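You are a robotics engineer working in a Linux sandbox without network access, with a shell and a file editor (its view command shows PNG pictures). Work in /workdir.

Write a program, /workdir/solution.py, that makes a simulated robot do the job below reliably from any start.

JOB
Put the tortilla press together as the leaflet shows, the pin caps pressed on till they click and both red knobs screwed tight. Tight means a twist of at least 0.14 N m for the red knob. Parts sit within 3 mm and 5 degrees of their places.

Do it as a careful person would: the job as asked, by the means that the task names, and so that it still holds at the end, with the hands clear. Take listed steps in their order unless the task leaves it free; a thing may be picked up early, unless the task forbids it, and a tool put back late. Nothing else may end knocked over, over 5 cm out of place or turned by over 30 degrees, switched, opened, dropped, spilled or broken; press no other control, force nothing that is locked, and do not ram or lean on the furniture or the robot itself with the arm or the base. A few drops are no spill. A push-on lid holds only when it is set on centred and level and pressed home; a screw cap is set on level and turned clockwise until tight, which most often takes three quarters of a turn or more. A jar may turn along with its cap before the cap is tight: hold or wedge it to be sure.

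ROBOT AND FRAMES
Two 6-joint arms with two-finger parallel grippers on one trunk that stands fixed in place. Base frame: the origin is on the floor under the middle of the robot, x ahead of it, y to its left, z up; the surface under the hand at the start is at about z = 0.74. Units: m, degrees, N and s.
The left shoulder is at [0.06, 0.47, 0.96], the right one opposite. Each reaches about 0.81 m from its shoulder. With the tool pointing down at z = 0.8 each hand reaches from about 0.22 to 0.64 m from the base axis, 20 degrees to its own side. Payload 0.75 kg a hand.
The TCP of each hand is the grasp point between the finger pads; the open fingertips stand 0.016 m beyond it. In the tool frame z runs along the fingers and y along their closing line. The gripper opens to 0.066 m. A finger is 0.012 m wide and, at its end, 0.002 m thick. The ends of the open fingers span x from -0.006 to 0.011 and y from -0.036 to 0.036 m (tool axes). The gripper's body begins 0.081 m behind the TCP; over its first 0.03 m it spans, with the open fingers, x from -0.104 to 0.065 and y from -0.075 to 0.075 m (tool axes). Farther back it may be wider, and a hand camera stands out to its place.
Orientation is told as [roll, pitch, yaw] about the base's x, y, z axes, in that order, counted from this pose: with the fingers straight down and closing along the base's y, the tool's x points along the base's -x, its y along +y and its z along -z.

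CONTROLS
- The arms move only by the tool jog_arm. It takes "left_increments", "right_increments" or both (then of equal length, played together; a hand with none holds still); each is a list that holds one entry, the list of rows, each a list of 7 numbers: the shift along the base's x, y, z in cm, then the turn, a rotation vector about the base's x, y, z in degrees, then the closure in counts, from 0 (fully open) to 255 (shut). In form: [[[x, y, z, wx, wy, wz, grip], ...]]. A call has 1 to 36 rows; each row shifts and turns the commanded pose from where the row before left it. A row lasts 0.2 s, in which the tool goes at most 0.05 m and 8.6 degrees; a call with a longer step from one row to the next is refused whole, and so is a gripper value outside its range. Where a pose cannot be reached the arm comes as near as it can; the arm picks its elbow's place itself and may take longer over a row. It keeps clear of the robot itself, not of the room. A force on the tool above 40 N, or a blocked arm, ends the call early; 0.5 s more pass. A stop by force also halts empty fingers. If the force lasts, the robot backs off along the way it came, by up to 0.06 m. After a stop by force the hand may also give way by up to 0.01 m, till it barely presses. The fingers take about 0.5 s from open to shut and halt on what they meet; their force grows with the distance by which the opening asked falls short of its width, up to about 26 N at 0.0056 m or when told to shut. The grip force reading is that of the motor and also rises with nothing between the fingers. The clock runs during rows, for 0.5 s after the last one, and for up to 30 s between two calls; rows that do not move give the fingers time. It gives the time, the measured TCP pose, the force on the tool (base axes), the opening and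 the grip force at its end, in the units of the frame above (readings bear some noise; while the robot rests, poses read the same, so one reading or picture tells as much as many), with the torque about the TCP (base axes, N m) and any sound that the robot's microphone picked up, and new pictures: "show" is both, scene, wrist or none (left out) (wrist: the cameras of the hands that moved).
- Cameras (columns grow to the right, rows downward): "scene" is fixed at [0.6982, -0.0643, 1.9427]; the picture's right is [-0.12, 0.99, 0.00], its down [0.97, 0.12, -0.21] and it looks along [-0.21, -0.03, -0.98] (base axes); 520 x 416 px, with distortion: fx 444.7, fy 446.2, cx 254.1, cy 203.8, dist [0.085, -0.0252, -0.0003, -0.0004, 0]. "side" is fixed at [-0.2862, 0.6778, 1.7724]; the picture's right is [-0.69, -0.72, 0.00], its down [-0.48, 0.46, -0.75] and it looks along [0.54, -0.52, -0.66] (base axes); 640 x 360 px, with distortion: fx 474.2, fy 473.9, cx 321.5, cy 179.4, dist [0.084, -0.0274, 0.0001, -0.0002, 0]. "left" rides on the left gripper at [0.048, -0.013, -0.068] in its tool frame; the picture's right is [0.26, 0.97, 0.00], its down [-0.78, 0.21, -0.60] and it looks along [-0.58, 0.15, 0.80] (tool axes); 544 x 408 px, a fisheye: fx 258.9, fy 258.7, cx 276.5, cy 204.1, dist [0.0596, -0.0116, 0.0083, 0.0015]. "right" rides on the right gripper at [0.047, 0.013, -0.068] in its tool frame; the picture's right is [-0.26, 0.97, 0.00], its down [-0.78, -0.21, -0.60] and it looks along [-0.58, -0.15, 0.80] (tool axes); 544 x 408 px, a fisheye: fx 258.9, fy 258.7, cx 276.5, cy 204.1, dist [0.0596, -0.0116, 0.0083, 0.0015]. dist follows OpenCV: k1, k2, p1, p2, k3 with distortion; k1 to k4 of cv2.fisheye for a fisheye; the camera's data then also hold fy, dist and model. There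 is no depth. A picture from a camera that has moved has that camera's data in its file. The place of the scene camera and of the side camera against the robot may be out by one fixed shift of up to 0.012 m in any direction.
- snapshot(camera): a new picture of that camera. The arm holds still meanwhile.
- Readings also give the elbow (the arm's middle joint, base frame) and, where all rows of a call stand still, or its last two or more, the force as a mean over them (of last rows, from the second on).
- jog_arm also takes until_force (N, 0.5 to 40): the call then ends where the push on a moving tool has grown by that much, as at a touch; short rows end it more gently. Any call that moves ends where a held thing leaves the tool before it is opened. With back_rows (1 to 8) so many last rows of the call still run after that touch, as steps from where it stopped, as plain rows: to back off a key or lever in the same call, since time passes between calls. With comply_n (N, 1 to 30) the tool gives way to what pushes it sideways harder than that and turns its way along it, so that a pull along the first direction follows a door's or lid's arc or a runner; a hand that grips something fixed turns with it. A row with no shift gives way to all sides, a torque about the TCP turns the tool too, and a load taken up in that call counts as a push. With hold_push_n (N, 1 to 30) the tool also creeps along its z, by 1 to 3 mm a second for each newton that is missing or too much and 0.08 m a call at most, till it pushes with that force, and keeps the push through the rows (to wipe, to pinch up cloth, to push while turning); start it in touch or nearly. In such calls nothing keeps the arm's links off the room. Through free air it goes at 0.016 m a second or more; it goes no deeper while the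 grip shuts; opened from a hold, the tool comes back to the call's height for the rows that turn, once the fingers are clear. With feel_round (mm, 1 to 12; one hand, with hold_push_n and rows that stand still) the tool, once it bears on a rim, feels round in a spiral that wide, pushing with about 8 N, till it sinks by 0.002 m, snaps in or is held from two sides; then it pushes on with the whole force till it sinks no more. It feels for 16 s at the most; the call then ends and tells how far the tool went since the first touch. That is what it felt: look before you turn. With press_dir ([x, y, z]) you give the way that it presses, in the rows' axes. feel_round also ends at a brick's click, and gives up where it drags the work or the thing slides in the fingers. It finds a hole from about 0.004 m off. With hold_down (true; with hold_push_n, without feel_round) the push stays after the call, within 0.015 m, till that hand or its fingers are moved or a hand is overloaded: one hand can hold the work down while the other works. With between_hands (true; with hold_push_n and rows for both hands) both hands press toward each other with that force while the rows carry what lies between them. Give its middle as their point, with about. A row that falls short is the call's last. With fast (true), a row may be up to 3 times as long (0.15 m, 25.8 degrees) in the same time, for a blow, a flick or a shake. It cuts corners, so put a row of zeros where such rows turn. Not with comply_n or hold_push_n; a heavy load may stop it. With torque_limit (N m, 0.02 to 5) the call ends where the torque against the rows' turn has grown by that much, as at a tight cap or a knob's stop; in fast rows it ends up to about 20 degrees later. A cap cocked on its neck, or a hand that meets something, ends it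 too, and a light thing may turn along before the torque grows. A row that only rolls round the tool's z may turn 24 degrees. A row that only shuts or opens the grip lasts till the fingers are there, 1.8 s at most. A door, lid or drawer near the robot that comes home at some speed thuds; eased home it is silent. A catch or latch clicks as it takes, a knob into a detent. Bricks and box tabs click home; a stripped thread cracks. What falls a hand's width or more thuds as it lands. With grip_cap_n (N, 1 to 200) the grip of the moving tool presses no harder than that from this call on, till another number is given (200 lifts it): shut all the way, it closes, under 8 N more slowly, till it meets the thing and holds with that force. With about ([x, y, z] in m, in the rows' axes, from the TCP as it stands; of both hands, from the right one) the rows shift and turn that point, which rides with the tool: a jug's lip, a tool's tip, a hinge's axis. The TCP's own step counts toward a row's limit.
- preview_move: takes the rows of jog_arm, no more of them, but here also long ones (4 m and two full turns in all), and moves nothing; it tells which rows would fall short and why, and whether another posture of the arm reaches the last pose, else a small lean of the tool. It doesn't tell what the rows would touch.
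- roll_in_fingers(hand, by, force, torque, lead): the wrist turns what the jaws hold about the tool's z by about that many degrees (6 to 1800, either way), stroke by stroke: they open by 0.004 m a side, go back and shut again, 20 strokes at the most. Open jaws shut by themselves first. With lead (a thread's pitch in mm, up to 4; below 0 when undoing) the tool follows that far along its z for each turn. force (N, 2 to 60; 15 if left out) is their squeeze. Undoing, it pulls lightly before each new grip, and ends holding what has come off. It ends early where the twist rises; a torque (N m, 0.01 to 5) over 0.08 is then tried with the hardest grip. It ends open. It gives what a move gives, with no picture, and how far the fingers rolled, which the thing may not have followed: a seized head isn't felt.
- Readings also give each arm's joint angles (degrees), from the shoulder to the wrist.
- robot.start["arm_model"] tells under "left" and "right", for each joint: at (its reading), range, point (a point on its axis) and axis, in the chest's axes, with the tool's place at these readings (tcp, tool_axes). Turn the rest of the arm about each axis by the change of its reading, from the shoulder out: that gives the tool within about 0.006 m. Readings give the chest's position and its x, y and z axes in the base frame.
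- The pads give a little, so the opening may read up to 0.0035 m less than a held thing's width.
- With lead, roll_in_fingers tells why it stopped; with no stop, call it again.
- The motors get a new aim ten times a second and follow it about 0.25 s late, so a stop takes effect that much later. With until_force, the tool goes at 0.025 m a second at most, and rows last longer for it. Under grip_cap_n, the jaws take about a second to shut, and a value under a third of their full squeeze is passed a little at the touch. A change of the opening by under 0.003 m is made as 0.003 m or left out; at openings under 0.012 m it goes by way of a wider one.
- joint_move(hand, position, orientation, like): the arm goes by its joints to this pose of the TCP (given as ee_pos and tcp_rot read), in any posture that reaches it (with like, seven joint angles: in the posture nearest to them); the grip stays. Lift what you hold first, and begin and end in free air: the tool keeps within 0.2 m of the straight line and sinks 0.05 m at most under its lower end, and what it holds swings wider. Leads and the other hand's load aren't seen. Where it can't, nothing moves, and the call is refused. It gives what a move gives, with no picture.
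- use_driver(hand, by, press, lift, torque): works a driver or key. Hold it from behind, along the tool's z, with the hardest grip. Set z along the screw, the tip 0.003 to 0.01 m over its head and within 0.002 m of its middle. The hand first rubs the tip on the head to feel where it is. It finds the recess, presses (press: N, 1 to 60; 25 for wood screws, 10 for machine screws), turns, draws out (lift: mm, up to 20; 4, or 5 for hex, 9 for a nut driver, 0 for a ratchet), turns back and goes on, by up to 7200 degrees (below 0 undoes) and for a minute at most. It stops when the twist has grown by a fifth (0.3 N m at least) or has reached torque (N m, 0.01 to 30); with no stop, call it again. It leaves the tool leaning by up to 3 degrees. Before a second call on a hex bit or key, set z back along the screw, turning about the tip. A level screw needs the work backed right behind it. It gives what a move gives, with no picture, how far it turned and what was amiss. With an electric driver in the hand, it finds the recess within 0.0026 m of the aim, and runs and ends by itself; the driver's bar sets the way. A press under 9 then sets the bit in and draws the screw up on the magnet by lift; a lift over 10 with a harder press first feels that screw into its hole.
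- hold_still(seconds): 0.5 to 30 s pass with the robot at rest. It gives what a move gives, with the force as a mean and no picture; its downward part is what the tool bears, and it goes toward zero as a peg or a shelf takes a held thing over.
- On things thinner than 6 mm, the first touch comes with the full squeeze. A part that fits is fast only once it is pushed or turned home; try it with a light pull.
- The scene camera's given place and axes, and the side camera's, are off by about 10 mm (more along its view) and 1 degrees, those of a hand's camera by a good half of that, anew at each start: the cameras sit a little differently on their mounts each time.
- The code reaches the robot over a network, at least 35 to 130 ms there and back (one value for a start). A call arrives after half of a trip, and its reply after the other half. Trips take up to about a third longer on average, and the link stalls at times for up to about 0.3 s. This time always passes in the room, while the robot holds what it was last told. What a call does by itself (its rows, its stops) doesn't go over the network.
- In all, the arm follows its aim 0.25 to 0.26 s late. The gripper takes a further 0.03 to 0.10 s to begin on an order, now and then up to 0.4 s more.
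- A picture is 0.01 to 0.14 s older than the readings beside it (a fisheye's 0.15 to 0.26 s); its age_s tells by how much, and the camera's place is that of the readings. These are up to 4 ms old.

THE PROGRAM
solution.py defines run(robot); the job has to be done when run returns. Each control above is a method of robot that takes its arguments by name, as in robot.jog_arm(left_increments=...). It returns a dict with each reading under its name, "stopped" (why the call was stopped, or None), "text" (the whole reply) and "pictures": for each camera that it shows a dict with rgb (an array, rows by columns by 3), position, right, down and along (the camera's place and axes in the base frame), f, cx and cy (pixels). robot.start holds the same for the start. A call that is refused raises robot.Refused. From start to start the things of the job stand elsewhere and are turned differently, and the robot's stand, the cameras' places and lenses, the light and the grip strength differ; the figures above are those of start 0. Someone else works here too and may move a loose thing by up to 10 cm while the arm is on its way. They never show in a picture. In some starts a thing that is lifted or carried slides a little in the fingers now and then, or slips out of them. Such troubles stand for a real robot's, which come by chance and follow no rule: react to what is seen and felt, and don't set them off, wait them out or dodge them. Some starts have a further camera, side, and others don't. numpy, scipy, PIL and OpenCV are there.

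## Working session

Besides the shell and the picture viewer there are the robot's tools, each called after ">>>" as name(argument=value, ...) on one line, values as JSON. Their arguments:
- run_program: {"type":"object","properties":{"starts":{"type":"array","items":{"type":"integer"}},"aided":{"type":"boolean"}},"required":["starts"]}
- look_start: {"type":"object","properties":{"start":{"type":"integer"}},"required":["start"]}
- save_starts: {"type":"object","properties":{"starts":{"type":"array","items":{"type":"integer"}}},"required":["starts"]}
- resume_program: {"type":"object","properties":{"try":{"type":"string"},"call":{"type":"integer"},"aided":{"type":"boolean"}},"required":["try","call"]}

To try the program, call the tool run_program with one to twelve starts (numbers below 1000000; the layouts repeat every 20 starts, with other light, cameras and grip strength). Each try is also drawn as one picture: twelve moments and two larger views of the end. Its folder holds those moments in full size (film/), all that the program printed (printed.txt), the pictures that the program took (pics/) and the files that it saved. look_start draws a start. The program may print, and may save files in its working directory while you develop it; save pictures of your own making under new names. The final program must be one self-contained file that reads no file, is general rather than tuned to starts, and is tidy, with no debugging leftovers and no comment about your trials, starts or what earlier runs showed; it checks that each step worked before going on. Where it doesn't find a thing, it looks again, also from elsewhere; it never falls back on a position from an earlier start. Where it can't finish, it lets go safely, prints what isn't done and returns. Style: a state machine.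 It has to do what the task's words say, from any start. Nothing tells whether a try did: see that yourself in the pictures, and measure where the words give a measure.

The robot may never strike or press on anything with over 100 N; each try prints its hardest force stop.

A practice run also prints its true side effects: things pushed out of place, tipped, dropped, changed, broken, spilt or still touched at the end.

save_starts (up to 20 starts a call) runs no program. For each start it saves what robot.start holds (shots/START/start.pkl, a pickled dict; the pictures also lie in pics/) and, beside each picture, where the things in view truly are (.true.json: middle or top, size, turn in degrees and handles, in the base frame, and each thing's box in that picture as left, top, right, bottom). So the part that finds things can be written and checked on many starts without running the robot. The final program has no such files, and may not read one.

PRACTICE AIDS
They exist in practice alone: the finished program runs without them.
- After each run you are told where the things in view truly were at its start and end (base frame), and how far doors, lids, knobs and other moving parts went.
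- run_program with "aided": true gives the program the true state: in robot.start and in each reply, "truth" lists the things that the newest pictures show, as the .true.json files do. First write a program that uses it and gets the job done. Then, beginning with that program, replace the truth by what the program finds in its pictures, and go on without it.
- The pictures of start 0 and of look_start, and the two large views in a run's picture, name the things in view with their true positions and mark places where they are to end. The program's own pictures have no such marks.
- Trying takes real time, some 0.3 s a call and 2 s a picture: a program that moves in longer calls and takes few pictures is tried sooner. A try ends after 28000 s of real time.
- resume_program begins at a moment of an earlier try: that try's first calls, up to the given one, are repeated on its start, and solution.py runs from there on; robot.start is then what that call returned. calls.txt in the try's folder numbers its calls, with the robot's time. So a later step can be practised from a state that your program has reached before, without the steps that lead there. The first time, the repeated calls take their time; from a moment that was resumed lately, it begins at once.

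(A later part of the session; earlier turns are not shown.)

```bash
cd /workdir && cat src/i_mount.py
```

```text
# ---------------------------------------------------------------- mounting the parts

# For each kind: the shift from which it is brought in, how far out it can be left and still stay (both in mm), and the
# standard deviations (mm, degrees) by which it can move in its seat.
FITS = {
    "short": ((41, 0, 0), 45, (4, 0.3, 0.2), (0.4, 0.5, 1)),
    "tall": ((-41, 0, 0), 45, (4, 0.3, 0.2), (0.4, 0.5, 1)),
    "plate": ((0, 0, 57), 6, (3, 3, 0.2), (0.1, 0.1, 1.5)),
    "lever": ((0, 0, 40), 6, (3, 3, 0.2), (0.1, 0.1, 1.5)),
    "pin": ((0, -93, 0), 25, (2, 4, 0.4), (0.4, 0.01, 0.6)),
    "cap": ((0, 22, 0), 7, (2, 3, 0.4), (0.4, 5, 0.6)),
    "knob": ((0, 0, 22), 9, (0.3, 0.3, 2), (0.3, 0.3, 0.01)),
}
THREAD_PITCH, THREAD_TURNS = 0.001, 6
TIGHT = 0.25


class Seat:
    """Where a part of some kind belongs: its pose in the host's frame. `lead` is the point of the part that has to
    find its way in, and `needs` are the seats that it is joined to."""

    def __init__(self, name, kind, host, place, yaw=0, lead=(0, 0, 0), sides=SIDES, needs=()):
        self.name, self.kind, self.host, self.sides, self.needs = name, kind, host, sides, needs
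        self.local, self.lead = frame(np.array(place) / 1000, turn(Z, yaw)), np.array(lead) / 1000
        entry, stays, *play = FITS[kind]
        self.outward, self.depth, self.stays, self.play = unit(np.array(entry)), norm(entry) / 1000, stays / 1000, sigmas(*play)
        self.part, self.done, self.inspected = None, False, False

    def pose(self, out=0.0, host=None):
        """The part's pose when it is `out` metres from home."""
        return (self.host.pose() if host is None else host) @ shifted(self.local, self.outward * out)

    def inward(self):
        return -self.host.pose()[:3, :3] @ self.outward

    def offset(self, part, point=np.zeros(3)):
        """How far a point of the part is from its place, in the host's frame."""
        return apply(inv(self.host.pose()) @ part.pose(), point) - apply(self.local, point)

    def out(self, part):
        return self.offset(part) @ self.outward

    def aside(self, part):
        return norm(self.offset(part) - self.out(part) * self.outward)

    def goal(self, part, out, rise=0.0):
        """The pose `out` metres from home that is turned most like the part."""
        poses = lifted(self.pose(out), rise) @ ALIKE[self.kind]
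        return poses[np.argmax(np.einsum("nij,ij->n", poses[:, :3, :3], part.pose()[:3, :3]))]

    def tool(self, part, out, rise=0.0):
        """The pose of the hand that holds the part there."""
        return self.goal(part, out, rise) @ inv(part.local)

    def station(self, world, host=None):
        home, entry = (self.pose(out, host) @ ALIKE[self.kind] for out in (0.003, self.depth))
        return Station(world, self.kind, np.stack([home, entry, lifted(entry, 0.025)], 1), sides=self.sides)


class Fitter(Skills):
    """How each kind of part is mounted. Each fit_ method begins with the part in a hand, before its seat or partly
    in it, ends with the hand open and drawn back, and tells whether the part is home."""

    def post_watcher(self, arm, seat):
        """Have the other hand's camera watch the held part's way in. Returns the cameras to use."""
        part, base = arm.held, self.base.pose()
        poses = [seat.goal(part, out) for out in (seat.depth + 0.01, seat.depth / 2, 0.0)]
        room = [(shape, T) for T in poses for shape, T in ((PALM, T @ inv(part.local)), (part.shape, T))]
        targets = [apply(poses[0], seat.lead), apply(poses[1], seat.lead), apply(poses[0], seat.lead * 0.6)]
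        toward = (targets[0] - base[:3, 3]) @ base[:3, 0] * base[:3, 0] + Z * 0.08
        if part.kind == "knob":
            room += [(PALM, seat.tool(part, 0.0) @ frame(R=turn(Z, a))) for a in range(0, 360, 45)]
            toward = Z * 0.3 - Y * arm.sign
        return SIDES if self.watch(targets, toward, [self.other(arm)], extra=room) else [arm.side]

    def line_up(self, arm, seat, cameras, rise=0.0):
        """Bring the held part to where its way in begins, unless it is in already."""
        part = arm.held
        if seat.part is not part:
            self.align(arm, lambda: seat.goal(part, seat.depth + 0.004, 0.008), cameras, 0.003, needed=[seat.host], tries=2)
            self.align(arm, lambda: seat.goal(part, seat.depth, rise), cameras, 0.001, seat.lead)

    def feed(self, arm, seat, cameras, engaged, until, force, most, step, rise=0.0):
        """Push the held part along its way in till it is `until` from home; where it sticks, push harder.
        It is guided once it is nearer than `engaged`."""
        part, lift = arm.held, 0.0
        while seat.out(part) > until + 0.0007 and force <= most:
            out = seat.out(part)
            T, lead = seat.tool(part, max(out - step, until - 0.0005), rise + lift), apply(part.local, seat.lead)
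            if out - step > engaged:
                arm.line(T, 0.004)
            else:
                arm.push(T, seat.inward() * force, lead)
                lift = np.clip(lift + 0.6 * (rise - seat.offset(part, seat.lead)[2]), -0.0015, 0.0015)
                self.world.loosen(self.base, sigmas((0.7, 0.7, 0), (0, 0, 0.2)))
            self.check_hold(arm)
            self.look(*cameras)
            note("feed %.1f" % force, dev_pose(seat, part), self.base.pose()[:2, 3] * 1000)  #D
            if out - seat.out(part) < 0.35 * min(step, out - until + 0.002):
                force += 0.5

    def set_down(self, arm, seat, out, force):
        """Lower the held part till it is `out` above its seat or sinks no more."""
        part = arm.held
        for extra in (0, 1.5, 3):
            before = seat.out(part)
            arm.push(seat.tool(part, out), -Z * (force + extra))
            note("down", dev_pose(seat, part))  #D
            if seat.out(part) < out + 0.0008 or extra and before - seat.out(part) < 0.0002:
                break

    def seated_pose(self, seat, part):
        """The held part's pose in the host's frame, as far as the seat leaves it free to differ from home."""
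        offset = twist_to(seat.goal(part, 0.0), part.pose()).reshape(2, 3) @ seat.host.pose()[:3, :3]
        return nudged(seat.local, offset.ravel() * (seat.play > sigmas(1, 1.2)))

    def leave(self, arm, seat, force=0.0):
        """Let go of the held part in its seat, still pushing it home with this force."""
        seat.part = part = arm.held
        self.release(arm, seat.host, self.seated_pose(seat, part), seat.play * 0.5 + sigmas(0.2, 0), seat.play, seat.inward() * force)
        self.sight(arm, part)
        note("left", part.kind, dev_pose(seat, part))  #D

    def fit_upright(self, arm, seat):
        part = arm.held
        self.line_up(arm, seat, [arm.side], rise=0.0008)
        self.feed(arm, seat, [arm.side], 0.03, 0.0, 0.8, 1.9, 0.004, 0.0007)
        self.leave(arm, seat, 0.7)
        return seat.out(part) < 0.0015

    def fit_bar(self, arm, seat):
        """The plate or the lever: lowered between two uprights so that its hole lines up with theirs."""
        part, cameras = arm.held, self.post_watcher(arm, seat)
        self.line_up(arm, seat, cameras)
        for out in (0.036, 0.027, 0.015):
            if seat.out(part) > out:
                arm.line(seat.tool(part, out), 0.004)
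                self.look(*cameras)
                note("lower", dev_pose(seat, part))  #D
        self.align(arm, lambda: seat.goal(part, 0.004), cameras, 0.0009, seat.lead)
        self.set_down(arm, seat, 0.0, 1.5)
        self.leave(arm, seat)
        self.look(*cameras)
        note("left", part.kind, dev_pose(seat, part))  #D
        return max(norm(seat.offset(part, seat.lead)), norm(seat.offset(part))) < 0.0022

    def fit_pin(self, arm, seat):
        pin, cameras = arm.held, self.post_watcher(arm, seat)
        self.line_up(arm, seat, cameras)
        self.feed(arm, seat, cameras, 0.08, 0.002, 0.5, 4, 0.006)
        if seat.out(pin) > seat.stays:
            for joined in seat.needs:
                joined.inspected = False
            raise Trouble(f"the {seat.name} won't go through")
        self.leave(arm, seat, 0.7)
        return seat.out(pin) < 0.008

    def fit_cap(self, arm, seat):
        """The other hand takes the pin by its head, and the hands press toward each other till the cap clicks."""
        cap, helper, (pin_seat,) = arm.held, self.other(arm), seat.needs
        pin = pin_seat.part
        self.grab(helper, pin, *self.planner.hold(pin, [helper.side])[1:])
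        self.feed(helper, pin_seat, [helper.side], 1.0, 0.0008, 0.5, 1.1, 0.006)
        self.line_up(arm, seat, SIDES)
        self.feed(arm, seat, SIDES, 0.01, 0.003, 0.5, 1.1, 0.005)
        if seat.out(cap) + pin_seat.out(pin) > 0.009:
            raise Trouble(f"the {seat.name} doesn't go over its pin")
        axis, bias = seat.inward(), -0.08 * Z - 0.02 * np.sign(seat.local[0, 3]) * self.base.pose()[:3, 0]
        anchor, track = pin_seat.tool(pin, pin_seat.out(pin)), seat.tool(cap, seat.out(cap))

        def press(force):
            closed = ((arm.pose() - track) - (helper.pose() - anchor))[:3, 3] @ axis
            self.rig.push({arm: (shifted(track, axis * closed), (bias + axis) * force), helper: (anchor, (bias - axis) * force)})
            note("press %.1f" % force, dev_pose(seat, cap), dev_pose(pin_seat, pin), self.rig.reply["left_force"], self.rig.reply["right_force"])  #D

        self.rig.heard = ""
        for force in (3, 6, 9, 11, 13, 15, 17, 19, 21, 23):
            press(force)
            if self.rig.heard:
                break
        clicked = bool(self.rig.heard)
        for share in (0.65, 0.3, 0.0):
            press(force * share)
        self.world.loosen(self.base, sigmas((2.5, 2.5, 0), (0, 0, 0.8)))
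        self.look(*SIDES)
        note("eased", dev_pose(seat, cap), dev_pose(pin_seat, pin), self.base.pose()[:2, 3] * 1000)  #D
        if not clicked:
            press(-4.0)
            clicked = seat.out(cap) + pin_seat.out(pin) < 0.003
            if not clicked:
                raise Trouble(f"the {seat.name} won't click on")
            press(0.0)
        seat.done = True
        self.leave(arm, seat)
        self.leave(helper, pin_seat)
        return True

    def fit_knob(self, arm, seat):
        knob, cameras = arm.held, self.post_watcher(arm, seat)
        self.line_up(arm, seat, cameras)
        if seat.part is not knob:
            self.align(arm, lambda: seat.goal(knob, 0.015), cameras, 0.001)
            for out in (0.009, 0.006):
                self.set_down(arm, seat, out, 1.0)
            self.look(*cameras)
            note("knob", dev_pose(seat, knob))  #D
            if seat.out(knob) > seat.stays:
                raise Trouble(f"the {seat.name} doesn't go over its stud")
        turns_left = THREAD_TURNS * (seat.part is not knob)
        self.world.put(knob, seat.host, self.seated_pose(seat, knob), seat.play, seat.play)
        seat.part, arm.held = knob, None
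        tight = self.screw(arm, seat, turns_left * 360)
        hinge = seat.needs[0].needs[0].inward()
        for _ in range(2):
            arm.push(self.over_stud(arm, seat), hinge * 2.2)
        self.let_go(arm, 0.044, hinge * 0.5)
        for part in self.world.parts:
            if part.parent in (self.base, seat.host):
                self.world.loosen(part, part.play * 0.4)
        self.look(*cameras)
        note("left knob", tight, dev_pose(seat, knob), dev_pose(seat.needs[0], seat.host))  #D
        return tight

    def over_stud(self, arm, seat):
        """The upright pose of the hand round the knob, with the knob's host where it belongs."""
        T = swung(arm.pose(), arm.pose()[:3, 2], -Z, np.zeros(3))
        return frame(apply(seat.needs[0].pose(), seat.local[:3, 3]) + Z * (seat.out(seat.part) + 0.034), T[:3, :3])

    def stroke(self, arm, seat, opening):
        """The angles of the last joint between which the open hand can turn round the knob."""
        angles, q = np.arange(-155, 156, 5), arm.solve(self.over_stud(arm, seat))
        postures = np.c_[np.tile(q[:5], (len(angles), 1)), np.radians(angles)]
        clear = Obstacles(self.world, arm.side, [seat.part]).of_arm(postures, opening) > 0.004
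        here = np.argmin(np.abs(angles - math.degrees(q[5])) + 1000 * ~clear)
        blocked = np.r_[-1, np.flatnonzero(~clear), len(angles)]
        first, last = angles[blocked[blocked < here].max() + 1], angles[blocked[blocked > here].min() - 1]
        if not clear[here] or last - first < 30:
            raise Trouble(f"there is no room to turn the {seat.name}")
        return first, last

    def screw(self, arm, seat, slack):
        """Turn the knob, stroke by stroke, till it is tight. It should run freely for about `slack` degrees."""
        knob, opening, turned_by, idle = seat.part, 0.043, 0.0, [0.05] * 3
        first, last = self.stroke(arm, seat, opening)
        note("stroke", first, last)  #D
        while turned_by < (THREAD_TURNS + 3) * 360:
            arm.relax()
            arm.grip(opening)
            arm.roll(arm.solve(self.over_stud(arm, seat)), first, free=True)
            arm.settle(self.over_stud(arm, seat), 0.001, tries=3)
            arm.grip(0.0, most=20)
            if arm.width() < 0.028:
                raise Trouble(f"the {seat.name} isn't between the fingers")
            angle = first
            while angle < last:
                step = min(last - angle, 38 if turned_by < slack - 450 else 11)
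                angle, turned_by = angle + step, turned_by + step
                knob.local = shifted(knob.local, -Z * min(THREAD_PITCH * step / 360, max(seat.out(knob), 0)))
                arm.roll(arm.solve(self.over_stud(arm, seat)), angle, -Z * 2)
                idle.append(arm.twist())
                if arm.twist() > np.median(idle) + 0.1 and self.tighten(arm, seat, np.median(idle)):
                    note("tight after", turned_by)  #D
                    return True
            note("stroke done", turned_by, np.round(idle[-6:], 2), (apply(inv(seat.pose()), arm.pose()[:3, 3]) * 1000).round(1))  #D
        return False

    def tighten(self, arm, seat, idle):
        """Turn on in small steps with the full grip. Tells whether the twist rose far enough."""
        arm.grip(0.0)
        twists = [arm.twist() - idle]
        while max(twists) < TIGHT and len(twists) < (9 if twists[-1] > 0.1 else 3):
            arm.roll(arm.solve(self.over_stud(arm, seat)), math.degrees(arm.posture()[5]) + 3 + 7 * twists[-1], -Z * 2)
            twists.append(arm.twist() - idle)
        note("tighten", np.round(twists, 2), "idle %.2f" % idle)  #D
        return max(twists) > 0.8 * TIGHT
```

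```bash
cd /workdir && cat src/a_geom.py src/b_shapes.py
```

```text
import itertools
import math

import cv2
import numpy as np
from scipy.spatial import ConvexHull
from scipy.spatial.transform import Rotation

# ---------------------------------------------------------------- geometry

TABLE = 0.74
X, Y, Z = np.eye(3)
TOOL_DOWN = np.diag([-1.0, 1.0, -1.0])
norm = np.linalg.norm


def unit(v):
    return v / (norm(v, axis=-1, keepdims=True) + 1e-12)


def rot(vec):
    """Rotation matrix of a rotation vector in radians."""
    return cv2.Rodrigues(np.asarray(vec, float))[0]


def turn(axis, degrees):
    return rot(axis * math.radians(degrees))


def rotvec(R):
    return Rotation.from_matrix(R).as_rotvec()


def frame(p=(0, 0, 0), R=None):
    T = np.eye(4)
    T[:3, 3] = p
    if R is not None:
        T[:3, :3] = R
    return T


def flat(x, y, yaw, z=TABLE):
    return frame((x, y, z), turn(Z, yaw))


def inv(T):
    return frame(-T[:3, :3].T @ T[:3, 3], T[:3, :3].T)


def apply(T, points):
    return np.asarray(points, float) @ T[:3, :3].T + T[:3, 3]


def shifted(T, d):
    return frame(T[:3, 3] + d, T[:3, :3])


def nudged(T, twist):
    """T shifted by twist[:3] and turned about its own origin by twist[3:]."""
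    return frame(T[:3, 3] + twist[:3], rot(twist[3:]) @ T[:3, :3])


def turned(T, axis, degrees, centre):
    """T turned about the line through `centre` along `axis`."""
    R = turn(axis, degrees)
    return frame(centre - R @ centre, R) @ T


def twist_to(A, B):
    return np.r_[B[:3, 3] - A[:3, 3], rotvec(B[:3, :3] @ A[:3, :3].T)]


def angle(A, B):
    return math.degrees(norm(twist_to(A, B)[3:]))


def heading(v):
    return math.degrees(math.atan2(v[1], v[0]))


def wrap(degrees, period=360.0):
    return (degrees + period / 2) % period - period / 2


def tool_axes(yaw, lean=0.0, side_lean=0.0):
    """Fingers down, then leaning toward the heading `yaw` and to the left of it."""
    return turn(Z, yaw) @ turn(X, side_lean) @ turn(Y, -lean) @ TOOL_DOWN


def spin(axis, angles):
    """Rotation matrices about the coordinate axis number `axis`, for any array of angles in radians."""
    R = np.zeros(np.shape(angles) + (3, 3))
    i, j = (axis + 1) % 3, (axis + 2) % 3
    R[..., axis, axis] = 1
    R[..., i, i] = R[..., j, j] = np.cos(angles)
    R[..., j, i] = np.sin(angles)
    R[..., i, j] = -R[..., j, i]
    return R


class Chain:
    """Kinematics of one arm: waist, shoulder, elbow and a spherical wrist. Takes arrays of postures, in radians."""

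    LOW, HIGH = np.radians([-130, -70, 24, -160, 12, -165]), np.radians([130, 65, 160, 160, 118, 165])
    STIFFNESS = np.array([62, 280, 150, 115, 140, 100])

    def __init__(self, model, chest):
        points = np.array(model["point"])[[0, 1, 3, 4, 5, 6]] + chest
        mirror = np.sign(model["axis"][0][2])
        self.signs = np.array([mirror, 1, 1, mirror, 1, mirror])
        self.shoulder = points[1]
        upper = points[2] - points[1]
        self.upper = norm(upper)
        reach = upper[:2] @ unit(points[4, :2] - points[1, :2])
        self.bend = math.atan2(reach, upper[2]) - math.radians(model["at"][1])
        self.fore = norm(points[4] - points[2])
        self.hand = norm(np.array(model["tcp"]) + chest - points[4])

    def read(self, angles, tool):
        """The posture that best agrees with the rounded readings of the joints and of the tool."""
        q = np.radians(np.array(angles)[[0, 1, 3, 4, 5, 6]]) * self.signs
        weights = np.array([6, 6, 6, 1, 1, 1])
        J = self.jacobian(q, tool[:3, 3]) * weights[:, None]
        return q + np.linalg.solve(J.T @ J + np.eye(6), J.T @ (twist_to(self.pose(q), tool) * weights))

    def links(self, q):
        """Tool pose, elbow and wrist."""
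        waist = spin(2, q[..., 0])
        elbow = self.shoulder + (waist @ spin(1, q[..., 1] + self.bend))[..., 2] * self.upper
        forearm = waist @ spin(1, q[..., 1] + q[..., 2])
        wrist = elbow + forearm[..., 2] * self.fore
        T = np.tile(np.eye(4), q.shape[:-1] + (1, 1))
        T[..., :3, :3] = forearm @ spin(2, q[..., 3]) @ spin(1, q[..., 4]) @ spin(2, q[..., 5])
        T[..., :3, 3] = wrist + T[..., :3, 2] * self.hand
        return T, elbow, wrist

    def pose(self, q):
        return self.links(q)[0]

    def jacobian(self, q, point):
        T, elbow, wrist = self.links(q)
        across, forearm = spin(2, q[0])[:, 1], unit(wrist - elbow)
        axes = np.array([Z, across, across, forearm, rot(forearm * q[3]) @ across, T[:3, 2]])
        arms = point - np.array([self.shoulder, self.shoulder, elbow, wrist, wrist, wrist])
        return np.vstack([np.cross(axes, arms).T, axes.T])

    def solve(self, T):
        """Joint angles with the elbow up; the elbow is straight where the pose is out of reach."""
        w = T[..., :3, 3] - T[..., :3, 2] * self.hand - self.shoulder
        cos = np.clip((np.sum(w * w, -1) - self.upper ** 2 - self.fore ** 2) / (2 * self.upper * self.fore), -1, 1)
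        knee = np.arccos(cos)
        rise = np.arctan2(self.fore * np.sin(knee), self.upper + self.fore * cos)
        q1, q3 = np.arctan2(w[..., 1], w[..., 0]), knee + self.bend
        q2 = np.arctan2(np.hypot(w[..., 0], w[..., 1]), w[..., 2]) - rise - self.bend
        W = np.swapaxes(spin(2, q1) @ spin(1, q2 + q3), -1, -2) @ T[..., :3, :3]
        return np.stack([q1, q2, q3, np.arctan2(W[..., 1, 2], W[..., 0, 2]), np.arccos(np.clip(W[..., 2, 2], -1, 1)),
                         np.arctan2(W[..., 2, 1], -W[..., 2, 0])], -1)

    def margin(self, q):
        """Degrees by which a posture stays inside the joint ranges in use, and the elbow off the side wall."""
        elbow_y = self.shoulder[1] + self.upper * np.sin(q[..., 0]) * np.sin(q[..., 1] + self.bend)
        return np.minimum(np.degrees(np.minimum(q - self.LOW, self.HIGH - q).min(-1)), (elbow_y + 0.54) * 1000)

    def droop(self, q):
        """How far the joints give under the arm's weight, and half the width of their friction bands."""
        forearm = self.fore * math.sin(q[1] + q[2])
        reach = self.upper * math.sin(q[1] + self.bend) + forearm
        return (np.radians([0, 2.3 * reach, 2.0 * forearm, 0, 0.15, -0.1]),
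                np.radians([0.16, 0.25 + 1.15 * abs(reach), 0.42, 0.17, 0.2, 0.17]))


# ---------------------------------------------------------------- shapes of the parts, in mm

WOOD, RED, GREEN, PAPER, OTHER, CLOTH = range(6)


def prism(outline, low, high, axis=2):
    return np.vstack([np.insert(np.array(outline, float), axis, h, axis=1) for h in (low, high)])


def block(low, high):
    return np.array(list(itertools.product(*zip(low, high))), float)


def outline(left, right, low, high, below=0.0, above=0.0):
    """A rectangle with its lower and upper corners cut off."""
    lower = [(left, low + below), (left + below, low), (right - below, low), (right, low + below)]
    upper = [(right, high - above), (right - above, high), (left + above, high), (left, high - above)]
    return np.array(lower[:4 if below else 1] + ([] if below else lower[3:]) + (upper if above else upper[1:3]))


def board(profile, half_width, bevel=1.0):
    """A profile in the x-z plane, drawn out along y, with bevelled edges."""
    along = unit(np.roll(profile, -1, 0) - profile)
    inward = np.c_[-along[:, 1], along[:, 0]]
    before = np.roll(inward, 1, 0)
    inner = profile + bevel * (inward + before) / (1 + np.sum(inward * before, 1, keepdims=True))
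    return np.vstack([prism(profile, bevel - half_width, half_width - bevel, 1),
                      prism(inner, -half_width, half_width, 1)])


def lathe(profile, axis, centre=(0, 0, 0), sides=24):
    """A solid of (position, radius) pairs around one axis."""
    a = (np.arange(sides) + 0.5) * 2 * math.pi / sides
    return np.vstack([np.insert(r * np.c_[np.cos(a), np.sin(a)], axis, h, axis=1) for h, r in profile]) + centre


def spread(count):
    return (np.arange(count) * 0.618034 + 0.3) % 1


class Shape:
    """A union of convex pieces, with samples of its edges and of its surface."""

    def __init__(self, pieces, material=None, holes=(), boxes=None, step=1.0, skin=90):
        self.material, self.holes, self.step = material, holes, step / 1000
        self.pieces = [v / 1000 for v, _ in pieces]
        self.colours = [c for _, c in pieces]
        hulls = [ConvexHull(v) for v in self.pieces]
        self.planes = [h.equations[np.unique(h.equations.round(5), axis=0, return_index=True)[1]] for h in hulls]
        self.balls = np.array([self.ball(v) for v in self.pieces])
        self.bound = self.ball(np.vstack(self.pieces))
        spans = np.array(boxes) / 1000 if boxes else np.array([(v.min(0), v.max(0)) for v in self.pieces])
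        self.boxes = [(s.mean(0), (s[1] - s[0]) / 2) for s in spans]
        self.boxed = boxes is not None or all(len(p) < 20 for p in self.planes) and material != "paper"
        if material:
            self.sample_edges(hulls, holes)
            self.sample_skin(hulls, skin)
            self.points = np.vstack([self.skin, self.P[self.rank < 150 / len(self.P)]])

    @staticmethod
    def ball(points):
        centre = (points.min(0) + points.max(0)) / 2
        return np.r_[centre, norm(points - centre, axis=1).max()]

    def sample_edges(self, hulls, holes):
        rows = []
        for hull, colour in zip(hulls, self.colours):
            normals = hull.equations[:, :3]
            for i, k in itertools.product(range(len(normals)), range(3)):
                j = hull.neighbors[i, k]
                if j > i and normals[i] @ normals[j] < 0.9999:
                    a, b = hull.points[np.delete(hull.simplices[i], k)]
                    n = max(1, round(norm(b - a) / self.step))
                    same = np.r_[unit(b - a), normals[i], normals[j], colour]
                    rows.append(np.c_[np.linspace(a, b, 2 * n + 1)[1::2], np.tile(same, (n, 1))])
        E = np.vstack(rows)
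        for one, two in ((slice(6, 9), slice(9, 12)), (slice(9, 12), slice(6, 9))):
            n1, n2 = E[:, one], E[:, two]
            onward = unit(n2 - n1 * np.sum(n1 * n2, 1, keepdims=True))
            E = E[~self.inside(E[:, :3] + 2e-4 * onward - 2e-5 * n1) & ~self.inside(E[:, :3] + 2e-4 * n1 - 2e-5 * onward)]
        solid = len(E)
        for centre, normal, radius, colour in holes:
            ring = unit(lathe([(0, 1)], int(np.argmax(np.abs(normal))), sides=round(6.28e-3 * radius / self.step)))
            same = np.tile(np.r_[normal, normal, colour], (len(ring), 1))
            E = np.vstack([E, np.c_[(centre + ring * radius) / 1000, np.cross(normal, ring), same]])
        self.P, self.T, self.A, self.B = E[:, :3], E[:, 3:6], E[:, 6:9], E[:, 9:12]
        self.colour, self.rank = E[:, 12].astype(int), spread(len(E))
        self.mark = (np.arange(len(E)) >= solid) | (self.colour == OTHER)
        self.smooth = (np.sum(self.A * self.B, 1) > 0.8) & (np.arange(len(E)) < solid)

    def sample_skin(self, hulls, count):
        faces = np.vstack([h.points[h.simplices] for h in hulls])
        normals = np.vstack([h.equations[:, :3] for h in hulls])
        colours = np.concatenate([[c] * len(h.simplices) for h, c in zip(hulls, self.colours)])
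        area = norm(np.cross(faces[:, 1] - faces[:, 0], faces[:, 2] - faces[:, 0]), axis=1) / 2
        rng = np.random.default_rng(0)
        pick = rng.choice(len(area), 20 * count, p=area / area.sum())
        points = np.einsum("ij,ijk->ik", rng.dirichlet(np.ones(3), len(pick)), faces[pick])
        outer = ~self.inside(points + 1e-4 * normals[pick])
        points, pick = points[outer], pick[outer]
        both, chosen, gap = np.c_[points, normals[pick] * 0.15 * self.bound[3]], [], np.inf
        for _ in range(count):
            chosen.append(np.argmax(gap))
            gap = np.minimum(gap, norm(both - both[chosen[-1]], axis=1))
        owner = np.argmin(norm(both[:, None] - both[chosen], axis=2), 1)
        share = np.bincount(owner, minlength=count) * area.sum() / len(outer)
        self.skin, self.skin_colour = points[chosen], colours[pick[chosen]]
        self.skin_area = normals[pick[chosen]] * share[:, None]

    def inside(self, points):
        return np.any([(points @ p[:, :3].T + p[:, 3]).max(1) < 0 for p in self.planes], 0)

    def distance(self, points):
        """Signed distance of points from the shape, on the safe side."""
        if not self.boxed:
            return np.min([(points @ p[:, :3].T + p[:, 3]).max(1) for p in self.planes], 0)
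        gaps = [np.abs(points - centre) - half for centre, half in self.boxes]
        return np.min([norm(np.maximum(g, 0), axis=1) + np.minimum(g.max(1), 0) for g in gaps], 0)

    def cast(self, origin, rays):
        """Distance along each unit ray to the shape; infinite where it misses."""
        found = np.full(len(rays), np.inf)
        to = self.balls[:, :3] - origin
        ahead = rays @ to.T
        near = (np.sum(to * to, 1) - np.maximum(ahead, 0) ** 2 < self.balls[:, 3] ** 2)
        for k in np.flatnonzero(near.any(0)):
            planes, which = self.planes[k], np.flatnonzero(near[:, k])
            slope = rays[which] @ planes[:, :3].T
            t = -(planes[:, :3] @ origin + planes[:, 3]) / np.where(np.abs(slope) < 1e-12, 1e-12, slope)
            enter, leave = np.where(slope < 0, t, 0).max(1), np.where(slope < 0, np.inf, t).min(1)
            found[which] = np.minimum(found[which], np.where(np.maximum(enter, 0) < leave, enter, np.inf))
        return found


SLOT_X, SLOT_Y, BASE_TOP = 109.7, 26.5, 32.0
PLATE_STUD, LEVER_STUD = (-55.5, -58, 14), (120, 0, 26)


def base_shape():
    pieces, inner = [], 94.7
    for low, high, half, flare in ((0, 12, 10.6, 2), (12, BASE_TOP, 6.5, 3)):
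        pieces.append(block((-inner, -90, low), (inner, 90, high)))
        a, b = SLOT_Y - half, SLOT_Y + half
        tongue = [(inner, a), (124, a), (130, a - flare), (inner, -a), (124, -a), (130, flare - a)]
        cheek = [(inner, b), (124, b), (130, b + flare), (130, 81.5), (121.5, 90), (inner, 90)]
        pieces += [prism(np.array(tongue) * (sx, 1), low, high) for sx in (1, -1)]
        pieces += [prism(np.array(cheek) * s, low, high) for s in itertools.product((1, -1), repeat=2)]
    boxes = [((-inner, -90, 0), (inner, 90, BASE_TOP))]
    boxes += [((-130, a, 0), (130, b, BASE_TOP)) for a, b in ((-90, -33), (-20, 20), (33, 90))]
    return Shape([(v, WOOD) for v in pieces], "base", boxes=boxes, step=2, skin=220)


def bores(x, z, half_width):
    return [(np.array([x, s * half_width, z]), s * Y, 7.0, WOOD) for s in (1, -1)]


def stud(at):
    return lathe([(0, 2.7), (11.3, 2.7)], 2, at, 12), OTHER


def upright_shape(height):
    pieces = [board(outline(-15, 15, 0, 10), 10), board(outline(-15, 15, 10, 34), 6),
              board(outline(-15, 15, 34, height, above=7), 10)]
    return Shape([(v, WOOD) for v in pieces], "pale", bores(0, height - 18, 10), skin=140,
                 boxes=[((-15, -10, 0), (15, 10, height))])


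def plate_shape():
    slab = prism(outline(-85, 85, -85, 85, 8, 8), 0, 14)
    rib = board(np.array([(-68, 14), (85, 14), (85, 46), (-62, 46), (-68, 40)], float), 15, 0.01)
    tongue = board(np.array([(85, 18), (119, 18), (125, 24), (125, 40), (119, 46), (85, 46)], float), 15, 0.01)
    return Shape([(slab, WOOD), (rib, WOOD), (tongue, WOOD), stud(PLATE_STUD)], "plate", bores(110, 32, 15),
                 boxes=[(v.min(0), v.max(0)) for v in (slab, rib, tongue, stud(PLATE_STUD)[0])], step=1.5, skin=260)


OCTAGON = 11 / math.cos(math.pi / 8)
KNOB_PROFILE = [(0, 8.7), (20.3, 16.4), (29.8, 15.4), (36, 10.3)]
SHAPES = {
    "leaflet": Shape([(prism([(-97, 0), (55, 265), (97, 0)], -210, 210, 1), PAPER)], "paper", step=4, skin=200),
    "base": base_shape(),
    "plate": plate_shape(),
    "lever": Shape([(board(outline(-140.5, 140.5, 0, 26, 5, 5), 15), WOOD), stud(LEVER_STUD)], "pale",
                   bores(-126, 13, 15), step=1.5, skin=200),
    "rest": Shape([(block((-37.5, -55, 0), (37.5, 55, 16)), WOOD)], "rest", step=2,
                  boxes=[((-37.5, -55, 0), (37.5, 55, 22))]),
    "tall": upright_shape(110),
    "short": upright_shape(82),
    "pin": Shape([(lathe([(-6, 11), (6, 11)], 0), GREEN), (lathe([(6, 5), (90.5, 5), (93, 3)], 0), WOOD)], "pale"),
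    "cap": Shape([(lathe([(-9, OCTAGON), (9, OCTAGON)], 0, sides=8), GREEN)], "green",
                 [(np.array([-9, 0, 0]), -X, 7.0, GREEN)], step=0.7, skin=70),
    "knob": Shape([(lathe(KNOB_PROFILE, 2), RED)], "red", skin=70),
}

FINGER = [np.vstack([block((-0.5, 0.3, 18.5), (7.5, 2.7, 19)), block((-20, 4, -33), (19.5, 22.5, -32.5)),
                     block((-26, 7, -55), (18, 27, -49))]),
          lathe([(7, 10.5), (27, 10.5)], 1, (17.5, 0, -50.5), 12), block((-23, 7, -81), (20, 27, -55))]
FINGERS = [Shape([(v * (1, side, 1), OTHER) for v in FINGER]) for side in (1, -1)]
PALM = Shape([(block(*span), OTHER) for span in (
    ((-22, -76, -102), (20, 76, -76)), ((-40, -28, -225), (25, 28, -100)), ((-106, -30, -138), (-40, 30, -93)),
    ((20, -26, -95), (65, 26, -68)))])
LINK = Shape([(block((-30, -30, -25), (30, 30, 325)), OTHER)])
STAND = Shape([(block((-400, -700, 690), (177, 700, 833)), OTHER)])
```

```bash
cd /workdir && cat src/f_motion.py
```

```text
# ---------------------------------------------------------------- moving the arms

FULL_OPENING = 0.066
CONTACT = np.array([0.002, 0.0, 0.010])
WALL_X, WALL_Y = 0.93, -0.625


class Trouble(Exception):
    """A step didn't work; the state machine takes stock and tries again."""


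def finger_points():
    points = []
    for z in (16, 11, 5, -2, -10, -19, -29, -40, -50, -62, -75):
        back = 16 - z
        low, high = max(-3 - 0.36 * back, -27), min(7.5 + 0.25 * back, 21) + 7 * (-56 < z < -38)
        points += itertools.product(np.linspace(low, high, 3), (0.07 * max(-z, 0), min(2.3 + 0.4 * back, 27)), [z])
    return np.array(points) / 1000


FINGER_POINTS = finger_points()
BODY_BALLS = np.array([(x, y, -89, 18) for x in (-9, 7) for y in range(-63, 64, 18)]
                      + [(-8, 0, z, 36) for z in range(-115, -210, -30)]
                      + [(x, y, -81, 18) for x in (32, 51) for y in (-12, 12)]
                      + [(x, y, z, 24) for x, z in ((-88, -113), (-82, -124), (-55, -122)) for y in (-12, 12)]) / 1000


def gripper_balls(opening):
    fingers = np.vstack([(FINGER_POINTS + Y * opening / 2) * (1, side, 1) for side in (1, -1)])
    return np.vstack([np.c_[fingers, np.zeros(len(fingers))], BODY_BALLS])


def carried(T, points):
    """Points in each of an array of frames."""
    return points @ T[..., :3, :3].swapaxes(-1, -2) + T[..., None, :3, 3]


class Obstacles:
    """Everything that one arm has to keep clear of."""

    def __init__(self, world, side, ignore=(), other_arm=True, extra=(), only=None):
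        self.chain, other, self.walled = world.chains[side], SIDES[side == "left"], only is None
        hands = [world.hands[s] for s in ([side] if other_arm else SIDES)]
        parts = [only] if only else [p for p in world.parts if p.known and p.parent not in hands and p not in ignore]
        self.solids = [(p.shape, p.pose()) for p in parts] + list(extra) + world.arm_shapes(other) * other_arm
        self.solids += [(STAND, np.eye(4))] * self.walled

    def of_points(self, points, radii=0.0, table=True):
        """Least clearance, up to 5 cm, in each row of an array of points."""
        gap = np.full(points.shape[:2], 0.09)
        if self.walled:
            gap = np.minimum(np.minimum(WALL_X - points[..., 0], points[..., 1] - WALL_Y), gap)
        if table:
            gap = np.minimum(gap, points[..., 2] - TABLE)
        low, high = points.min((0, 1)), points.max((0, 1))
        for shape, T in self.solids:
            centre, reach = apply(T, shape.bound[:3]), shape.bound[3] + 0.07
            if norm(centre - np.clip(centre, low, high)) < reach:
                apart = points - centre
                near = np.einsum("nmk,nmk->nm", apart, apart) < reach ** 2
                gap[near] = np.minimum(gap[near], shape.distance((points[near] - T[:3, 3]) @ T[:3, :3]))
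        return np.minimum((gap - radii).min(1), 0.05)

    def of_arm(self, q, opening, load=None, table=True):
        """Clearance of the arm in each of the postures, with the points of a load in the tool's frame."""
        T, elbow, wrist = self.chain.links(q)
        balls = gripper_balls(opening)
        if load is not None:
            balls = np.vstack([balls, np.c_[load, np.zeros(len(load))]])
        forearm = wrist[:, None] + np.linspace(0.12, 1, 7)[:, None] * (elbow - wrist)[:, None]
        radii = np.r_[balls[:, 3], [0.036] * 6, 0.06]
        return self.of_points(np.hstack([carried(T, balls[:, :3]), forearm]), radii, table)


def eased(count):
    return (1 - np.cos(np.linspace(0, math.pi, count + 1)[1:])) / 2


class Arm:
    """Moves one arm in joint space, making up for the sag and the friction of its joints."""

    def __init__(self, rig, side):
        self.rig, self.world, self.side = rig, rig.world, side
        self.chain, self.node, self.flange = (d[side] for d in (rig.world.chains, rig.world.hands, rig.world.flanges))
        self.sign = 1 if side == "left" else -1
        self.opening, self.held = FULL_OPENING, None
        self.home = frame((0.28, 0.4 * self.sign, 0.99), tool_axes(-10 * self.sign, 10))
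        self.restart()

    def restart(self, aim=None):
        """The robot has set the commanded pose anew: to this posture, or to about where the arm is."""
        self.aim, self.play, self.strain = self.flange.q if aim is None else aim, np.zeros(6), np.zeros(6)
        self.trim, self.cover = np.zeros((6, 2)), np.tile(np.diag(np.radians([0.2, 0.08]) ** 2), (6, 1, 1))
        self.unsettle(0.5 if aim is None else 0.1)
        self.take_stock()

    def unsettle(self, degrees):
        self.cover[:, 0, 0] += np.radians(degrees) ** 2

    def droop(self, q):
        sag, band = self.chain.droop(q)
        return sag + self.trim[:, 0], np.clip(band + self.trim[:, 1], 0.4 * band, 1.7 * band)

    def take_stock(self, free=True):
        """Go on from where the arm has got to. In free air, what a moved joint falls short by tells its sag and its
        friction."""
        self.meant = self.flange.q
        sag, band = self.droop(self.meant)
        miss = self.meant - self.aim - sag + band * self.play
        for j in np.flatnonzero((np.abs(self.play) > 0.99) & free):
            h, cover = np.array([1, -self.play[j]]), self.cover[j] + np.diag(np.radians([0.03, 0.015]) ** 2)
            gain = cover @ h / (h @ cover @ h + math.radians(0.08 if j < 3 else 0.12) ** 2)
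            self.trim[j] += gain * miss[j]
            self.cover[j] = cover - np.outer(gain, h @ cover)
        sag, band = self.droop(self.meant)
        self.play = np.clip((self.aim - self.meant + sag) / band, -0.98, 0.98)
        self.strain = (self.aim - self.meant + sag - band * self.play) * (not free)

    def pose(self):
        return self.node.pose()

    def posture(self):
        return self.world.posture(self.side)

    def intended(self):
        return self.chain.pose(self.meant + self.flange.local) @ self.node.local

    def solve(self, T):
        return self.chain.solve(T @ inv(self.node.local))

    def width(self):
        return self.world.state[self.side][1]

    def load(self):
        return apply(self.held.local, self.held.shape.points) if self.held else None

    def row(self, twist=np.zeros(6)):
        closure = round(255 * (1 - min(self.opening / FULL_OPENING, 1)))
        return [float(v) for v in np.r_[twist[:3] * 100, np.degrees(twist[3:])]] + [closure]

    def rows(self, path, force=np.zeros(3), point=CONTACT):
        """Rows that lead through these postures, and wind the joints up to push with a force at a point of the tool."""
        rows, before = [], self.strain
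        for q, share in zip(np.array(path) - self.flange.local, eased(min(len(path), 4)).tolist() + [1] * len(path)):
            strain = before * (1 - share)
            if np.any(force):
                strain += share * force @ self.chain.jacobian(q, apply(self.chain.pose(q), point))[:3] / self.chain.STIFFNESS
            self.play = np.clip(self.play + (q + strain - self.meant - self.strain) / 6e-4, -1, 1)
            sag, band = self.droop(q)
            aim = q + strain - sag + band * self.play
            aim[2] = max(aim[2], self.chain.bend + 0.1)
            twist = twist_to(self.chain.pose(self.aim), self.chain.pose(aim))
            count = math.ceil(max(norm(twist[:3]) / 0.048, norm(twist[3:]) / 0.145, 1))
            rows += [self.row(twist / count)] * count
            self.cover[:, 0, 0] += math.radians(0.15) ** 2 * np.abs(q - self.meant).max()
            self.aim, self.meant, self.strain = aim, q, strain
        return rows

    def follow(self, path, free=True, **options):
        self.rig.play({self: self.rows(path)}, free, **options)

    def push(self, T, force, point=CONTACT, step=0.004):
        """Move in touch with something, pushing with this force."""
        self.rig.play({self: self.rows(self.straight(T, step), force, point)}, free=False)

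    def relax(self, force=np.zeros(3)):
        """Stop pressing, but for this force, so that the hand doesn't jump when it opens."""
        if np.abs(self.strain).max() > 0.002:
            self.rig.play({self: self.rows([self.posture()] * 3, force)}, free=False)

    def roll(self, q, degrees, force=np.zeros(3), free=False):
        """Go to the posture q, but with the last joint at this angle."""
        start = self.meant + self.flange.local
        goal = np.r_[q[:5], math.radians(degrees)]
        path = np.linspace(start, goal, math.ceil(abs(goal[5] - start[5]) / 0.135 + 0.01) + 1)[1:]
        self.rig.play({self: self.rows(path, force)}, free)

    def straight(self, T, step=0.012):
        """Postures along the straight way from where the arm is meant to be to the pose T."""
        start = self.intended()
        twist = twist_to(start, T)
        count = math.ceil(max(1.5 * norm(twist[:3]) / step, norm(twist[3:]) / (6 * step), 1))
        path = self.solve(np.array([nudged(start, twist * u) for u in eased(count)]))
        jumps = np.diff(np.vstack([self.meant + self.flange.local, path]), axis=0)
        if self.chain.margin(path).min() < -6 or np.abs(jumps).max() > 0.8:
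            raise Trouble(f"the {self.side} hand can't reach along its way")
        return path

    def line(self, T, step=0.012, free=True, **options):
        self.follow(self.straight(T, step), free, **options)

    def error(self, T, point=np.zeros(3)):
        return norm(apply(T, point) - apply(self.pose(), point)) + 0.04 * norm(twist_to(self.pose(), T)[3:])

    def settle(self, T, tolerance=0.001, point=np.zeros(3), tries=4):
        """Correct until a point in the tool's frame is where the pose T puts it."""
        for _ in range(tries):
            if self.error(T, point) < tolerance:
                break
            if self.error(T, point) > 0.03:
                raise Trouble(f"the {self.side} hand is held up")
            self.line(T)
        note("settled", self.side, _, "%.1f" % (self.error(T, point) * 1000))  #D

    def between(self, a, b):
        """Postures along the straight way in joint space, at a pace that suits the load."""
        T = self.chain.pose(np.linspace(a, b, 6))
        moves = np.array([twist_to(A, B) for A, B in zip(T, T[1:])])
        pace = 0.8 if self.held else 1.0
        size = max(norm(moves[:, :3], axis=1).max() / 0.04, norm(moves[:, 3:], axis=1).max() / 0.13) * 5
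        return a + eased(math.ceil(1.4 * max(size, np.abs(b - a).max() / 0.2) / pace) + 1)[:, None] * (b - a)

    def raised(self, q, height):
        """A posture like q with the wrist at least that high, and drawn in where it wouldn't reach."""
        T = self.chain.pose(q)
        T[2, 3] = max(T[2, 3], TABLE + height)
        wrist = T[:3, 3] - T[:3, 2] * self.chain.hand - self.chain.shoulder
        longest = math.sqrt(max(0.595 ** 2 - wrist[2] ** 2, 0.01))
        T[:2, 3] -= wrist[:2] * max(0, 1 - longest / norm(wrist[:2]))
        return np.clip(self.chain.solve(T), self.chain.LOW, self.chain.HIGH)

    def route(self, goal, opening):
        """A way in joint space that keeps clear of everything, or None."""
        start, obstacles, load = self.posture(), Obstacles(self.world, self.side), self.load()
        ends = obstacles.of_arm(np.array([start, goal]), opening, load)
        ways = [[]] + [[self.raised(start, h), self.raised(goal, h)] for h in (0.1, 0.14, 0.18, 0.22, 0.26, 0.31)]
        for _ in range(40):
            height, noise = self.world.rng.uniform(0.12, 0.32), self.world.rng.normal(size=6) * 0.3
            ways.append([self.raised(q, height) for q in (start, (start + goal) / 2 + noise, goal)])
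        for margin, vias in itertools.product((0.022, 0.008), ways):
            stops = [start, *vias, goal]
            legs = [self.between(a, b) for a, b in zip(stops, stops[1:]) if np.abs(a - b).max() > 1e-3]
            path = np.vstack([[start], *legs, [goal]])
            probe = np.vstack([path, (path[1:] + path[:-1]) / 2])
            tips = self.chain.pose(probe)[:, :3, 3]
            needed = np.min([gap - 0.001 + 0.15 * np.maximum(norm(tips - tip, axis=1) - 0.02, 0)
                             for gap, tip in zip(ends, tips[[0, len(path) - 1]])], 0)
            if np.all(obstacles.of_arm(probe, opening, load) > np.minimum(needed, margin)):
                return path[1:]
        return None

    def travel(self, T, opening=None):
        """Go to the pose T by a clear way; an empty hand takes the given opening."""
        if opening is not None and not self.held:
            self.opening = opening
        path = self.route(self.solve(T), max(self.width(), self.opening))
        if path is None:
            raise Trouble(f"no clear way for the {self.side} hand")
        self.follow(path)

    def park(self):
        if self.error(self.home) > 0.03:
            self.travel(self.home, FULL_OPENING)

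    def grip(self, opening, most=200):
        self.opening = opening
        self.rig.play({self: [self.row()] * 3}, free=False, grip_cap_n=most)

    def twist(self):
        """The torque on the tool about the vertical."""
        return self.rig.reply[self.side + "_wrist_torque"][2]


class Rig:
    """The link to the robot: every call's readings and pictures go into the world."""

    def __init__(self, robot):
        self.robot, self.world, self.reply = robot, World(robot.start), robot.start
        self.arms = {s: Arm(self, s) for s in SIDES}
        self.heard, self.in_step = "", False

    def call(self, name, **arguments):
        try:
            self.reply = getattr(self.robot, name)(**arguments)
        except self.robot.Refused as refusal:
            raise Trouble(f"the robot refused {name}: {refusal}")
        self.world.set_state(self.world.read_state(self.reply))
        self.heard += str(self.reply.get("heard") or "")
        return self.reply

    def play(self, rows, free=True, **options):
        """Play rows for one arm or both."""
        count = max(len(r) for r in rows.values())
        rows = {arm: r + [arm.row()] * (count - len(r)) for arm, r in rows.items()}
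        for first in range(0, count, 36):
            batch = {arm.side + "_increments": [r[first:first + 36]] for arm, r in rows.items()}
            stopped = self.call("jog_arm", **batch, **options)["stopped"]
            if stopped:
                for arm in self.arms.values():
                    arm.restart()
                self.in_step = False
                raise Trouble(stopped)
        for arm in rows:
            arm.take_stock(free)

    def push(self, goals):
        """Move arms in touch with something: each to its pose, pushing with its force."""
        paths = {arm: list(arm.straight(T, 0.004)) for arm, (T, _) in goals.items()}
        count = max(4, *map(len, paths.values()))
        self.play({arm: arm.rows(path + path[-1:] * (count - len(path)), goals[arm][1]) for arm, path in paths.items()}, False)

    def unfold(self):
        """Bring both arms home by their joints, which also makes their commanded poses known."""
        for arm in self.arms.values():
            angles = Rotation.from_matrix(arm.home[:3, :3] @ TOOL_DOWN).as_euler("xyz", degrees=True)
            self.call("joint_move", hand=arm.side, position=arm.home[:3, 3].tolist(), orientation=angles.tolist())
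            arm.restart(None if self.reply["stopped"] else arm.chain.solve(arm.home))
        self.in_step = True

    def shoot(self, *cameras):
        """New pictures, taken with the arms at rest."""
        arms = [self.arms[c] for c in cameras if c in SIDES]
        found = {}
        if arms:
            self.play({arm: [arm.row()] for arm in arms}, free=False, show="wrist")
            found.update(self.reply["pictures"])
        for camera in cameras:
            if camera not in found:
                found.update(self.robot.snapshot(camera=camera)["pictures"])
        return [self.world.picture(camera, found[camera]) for camera in cameras]
```

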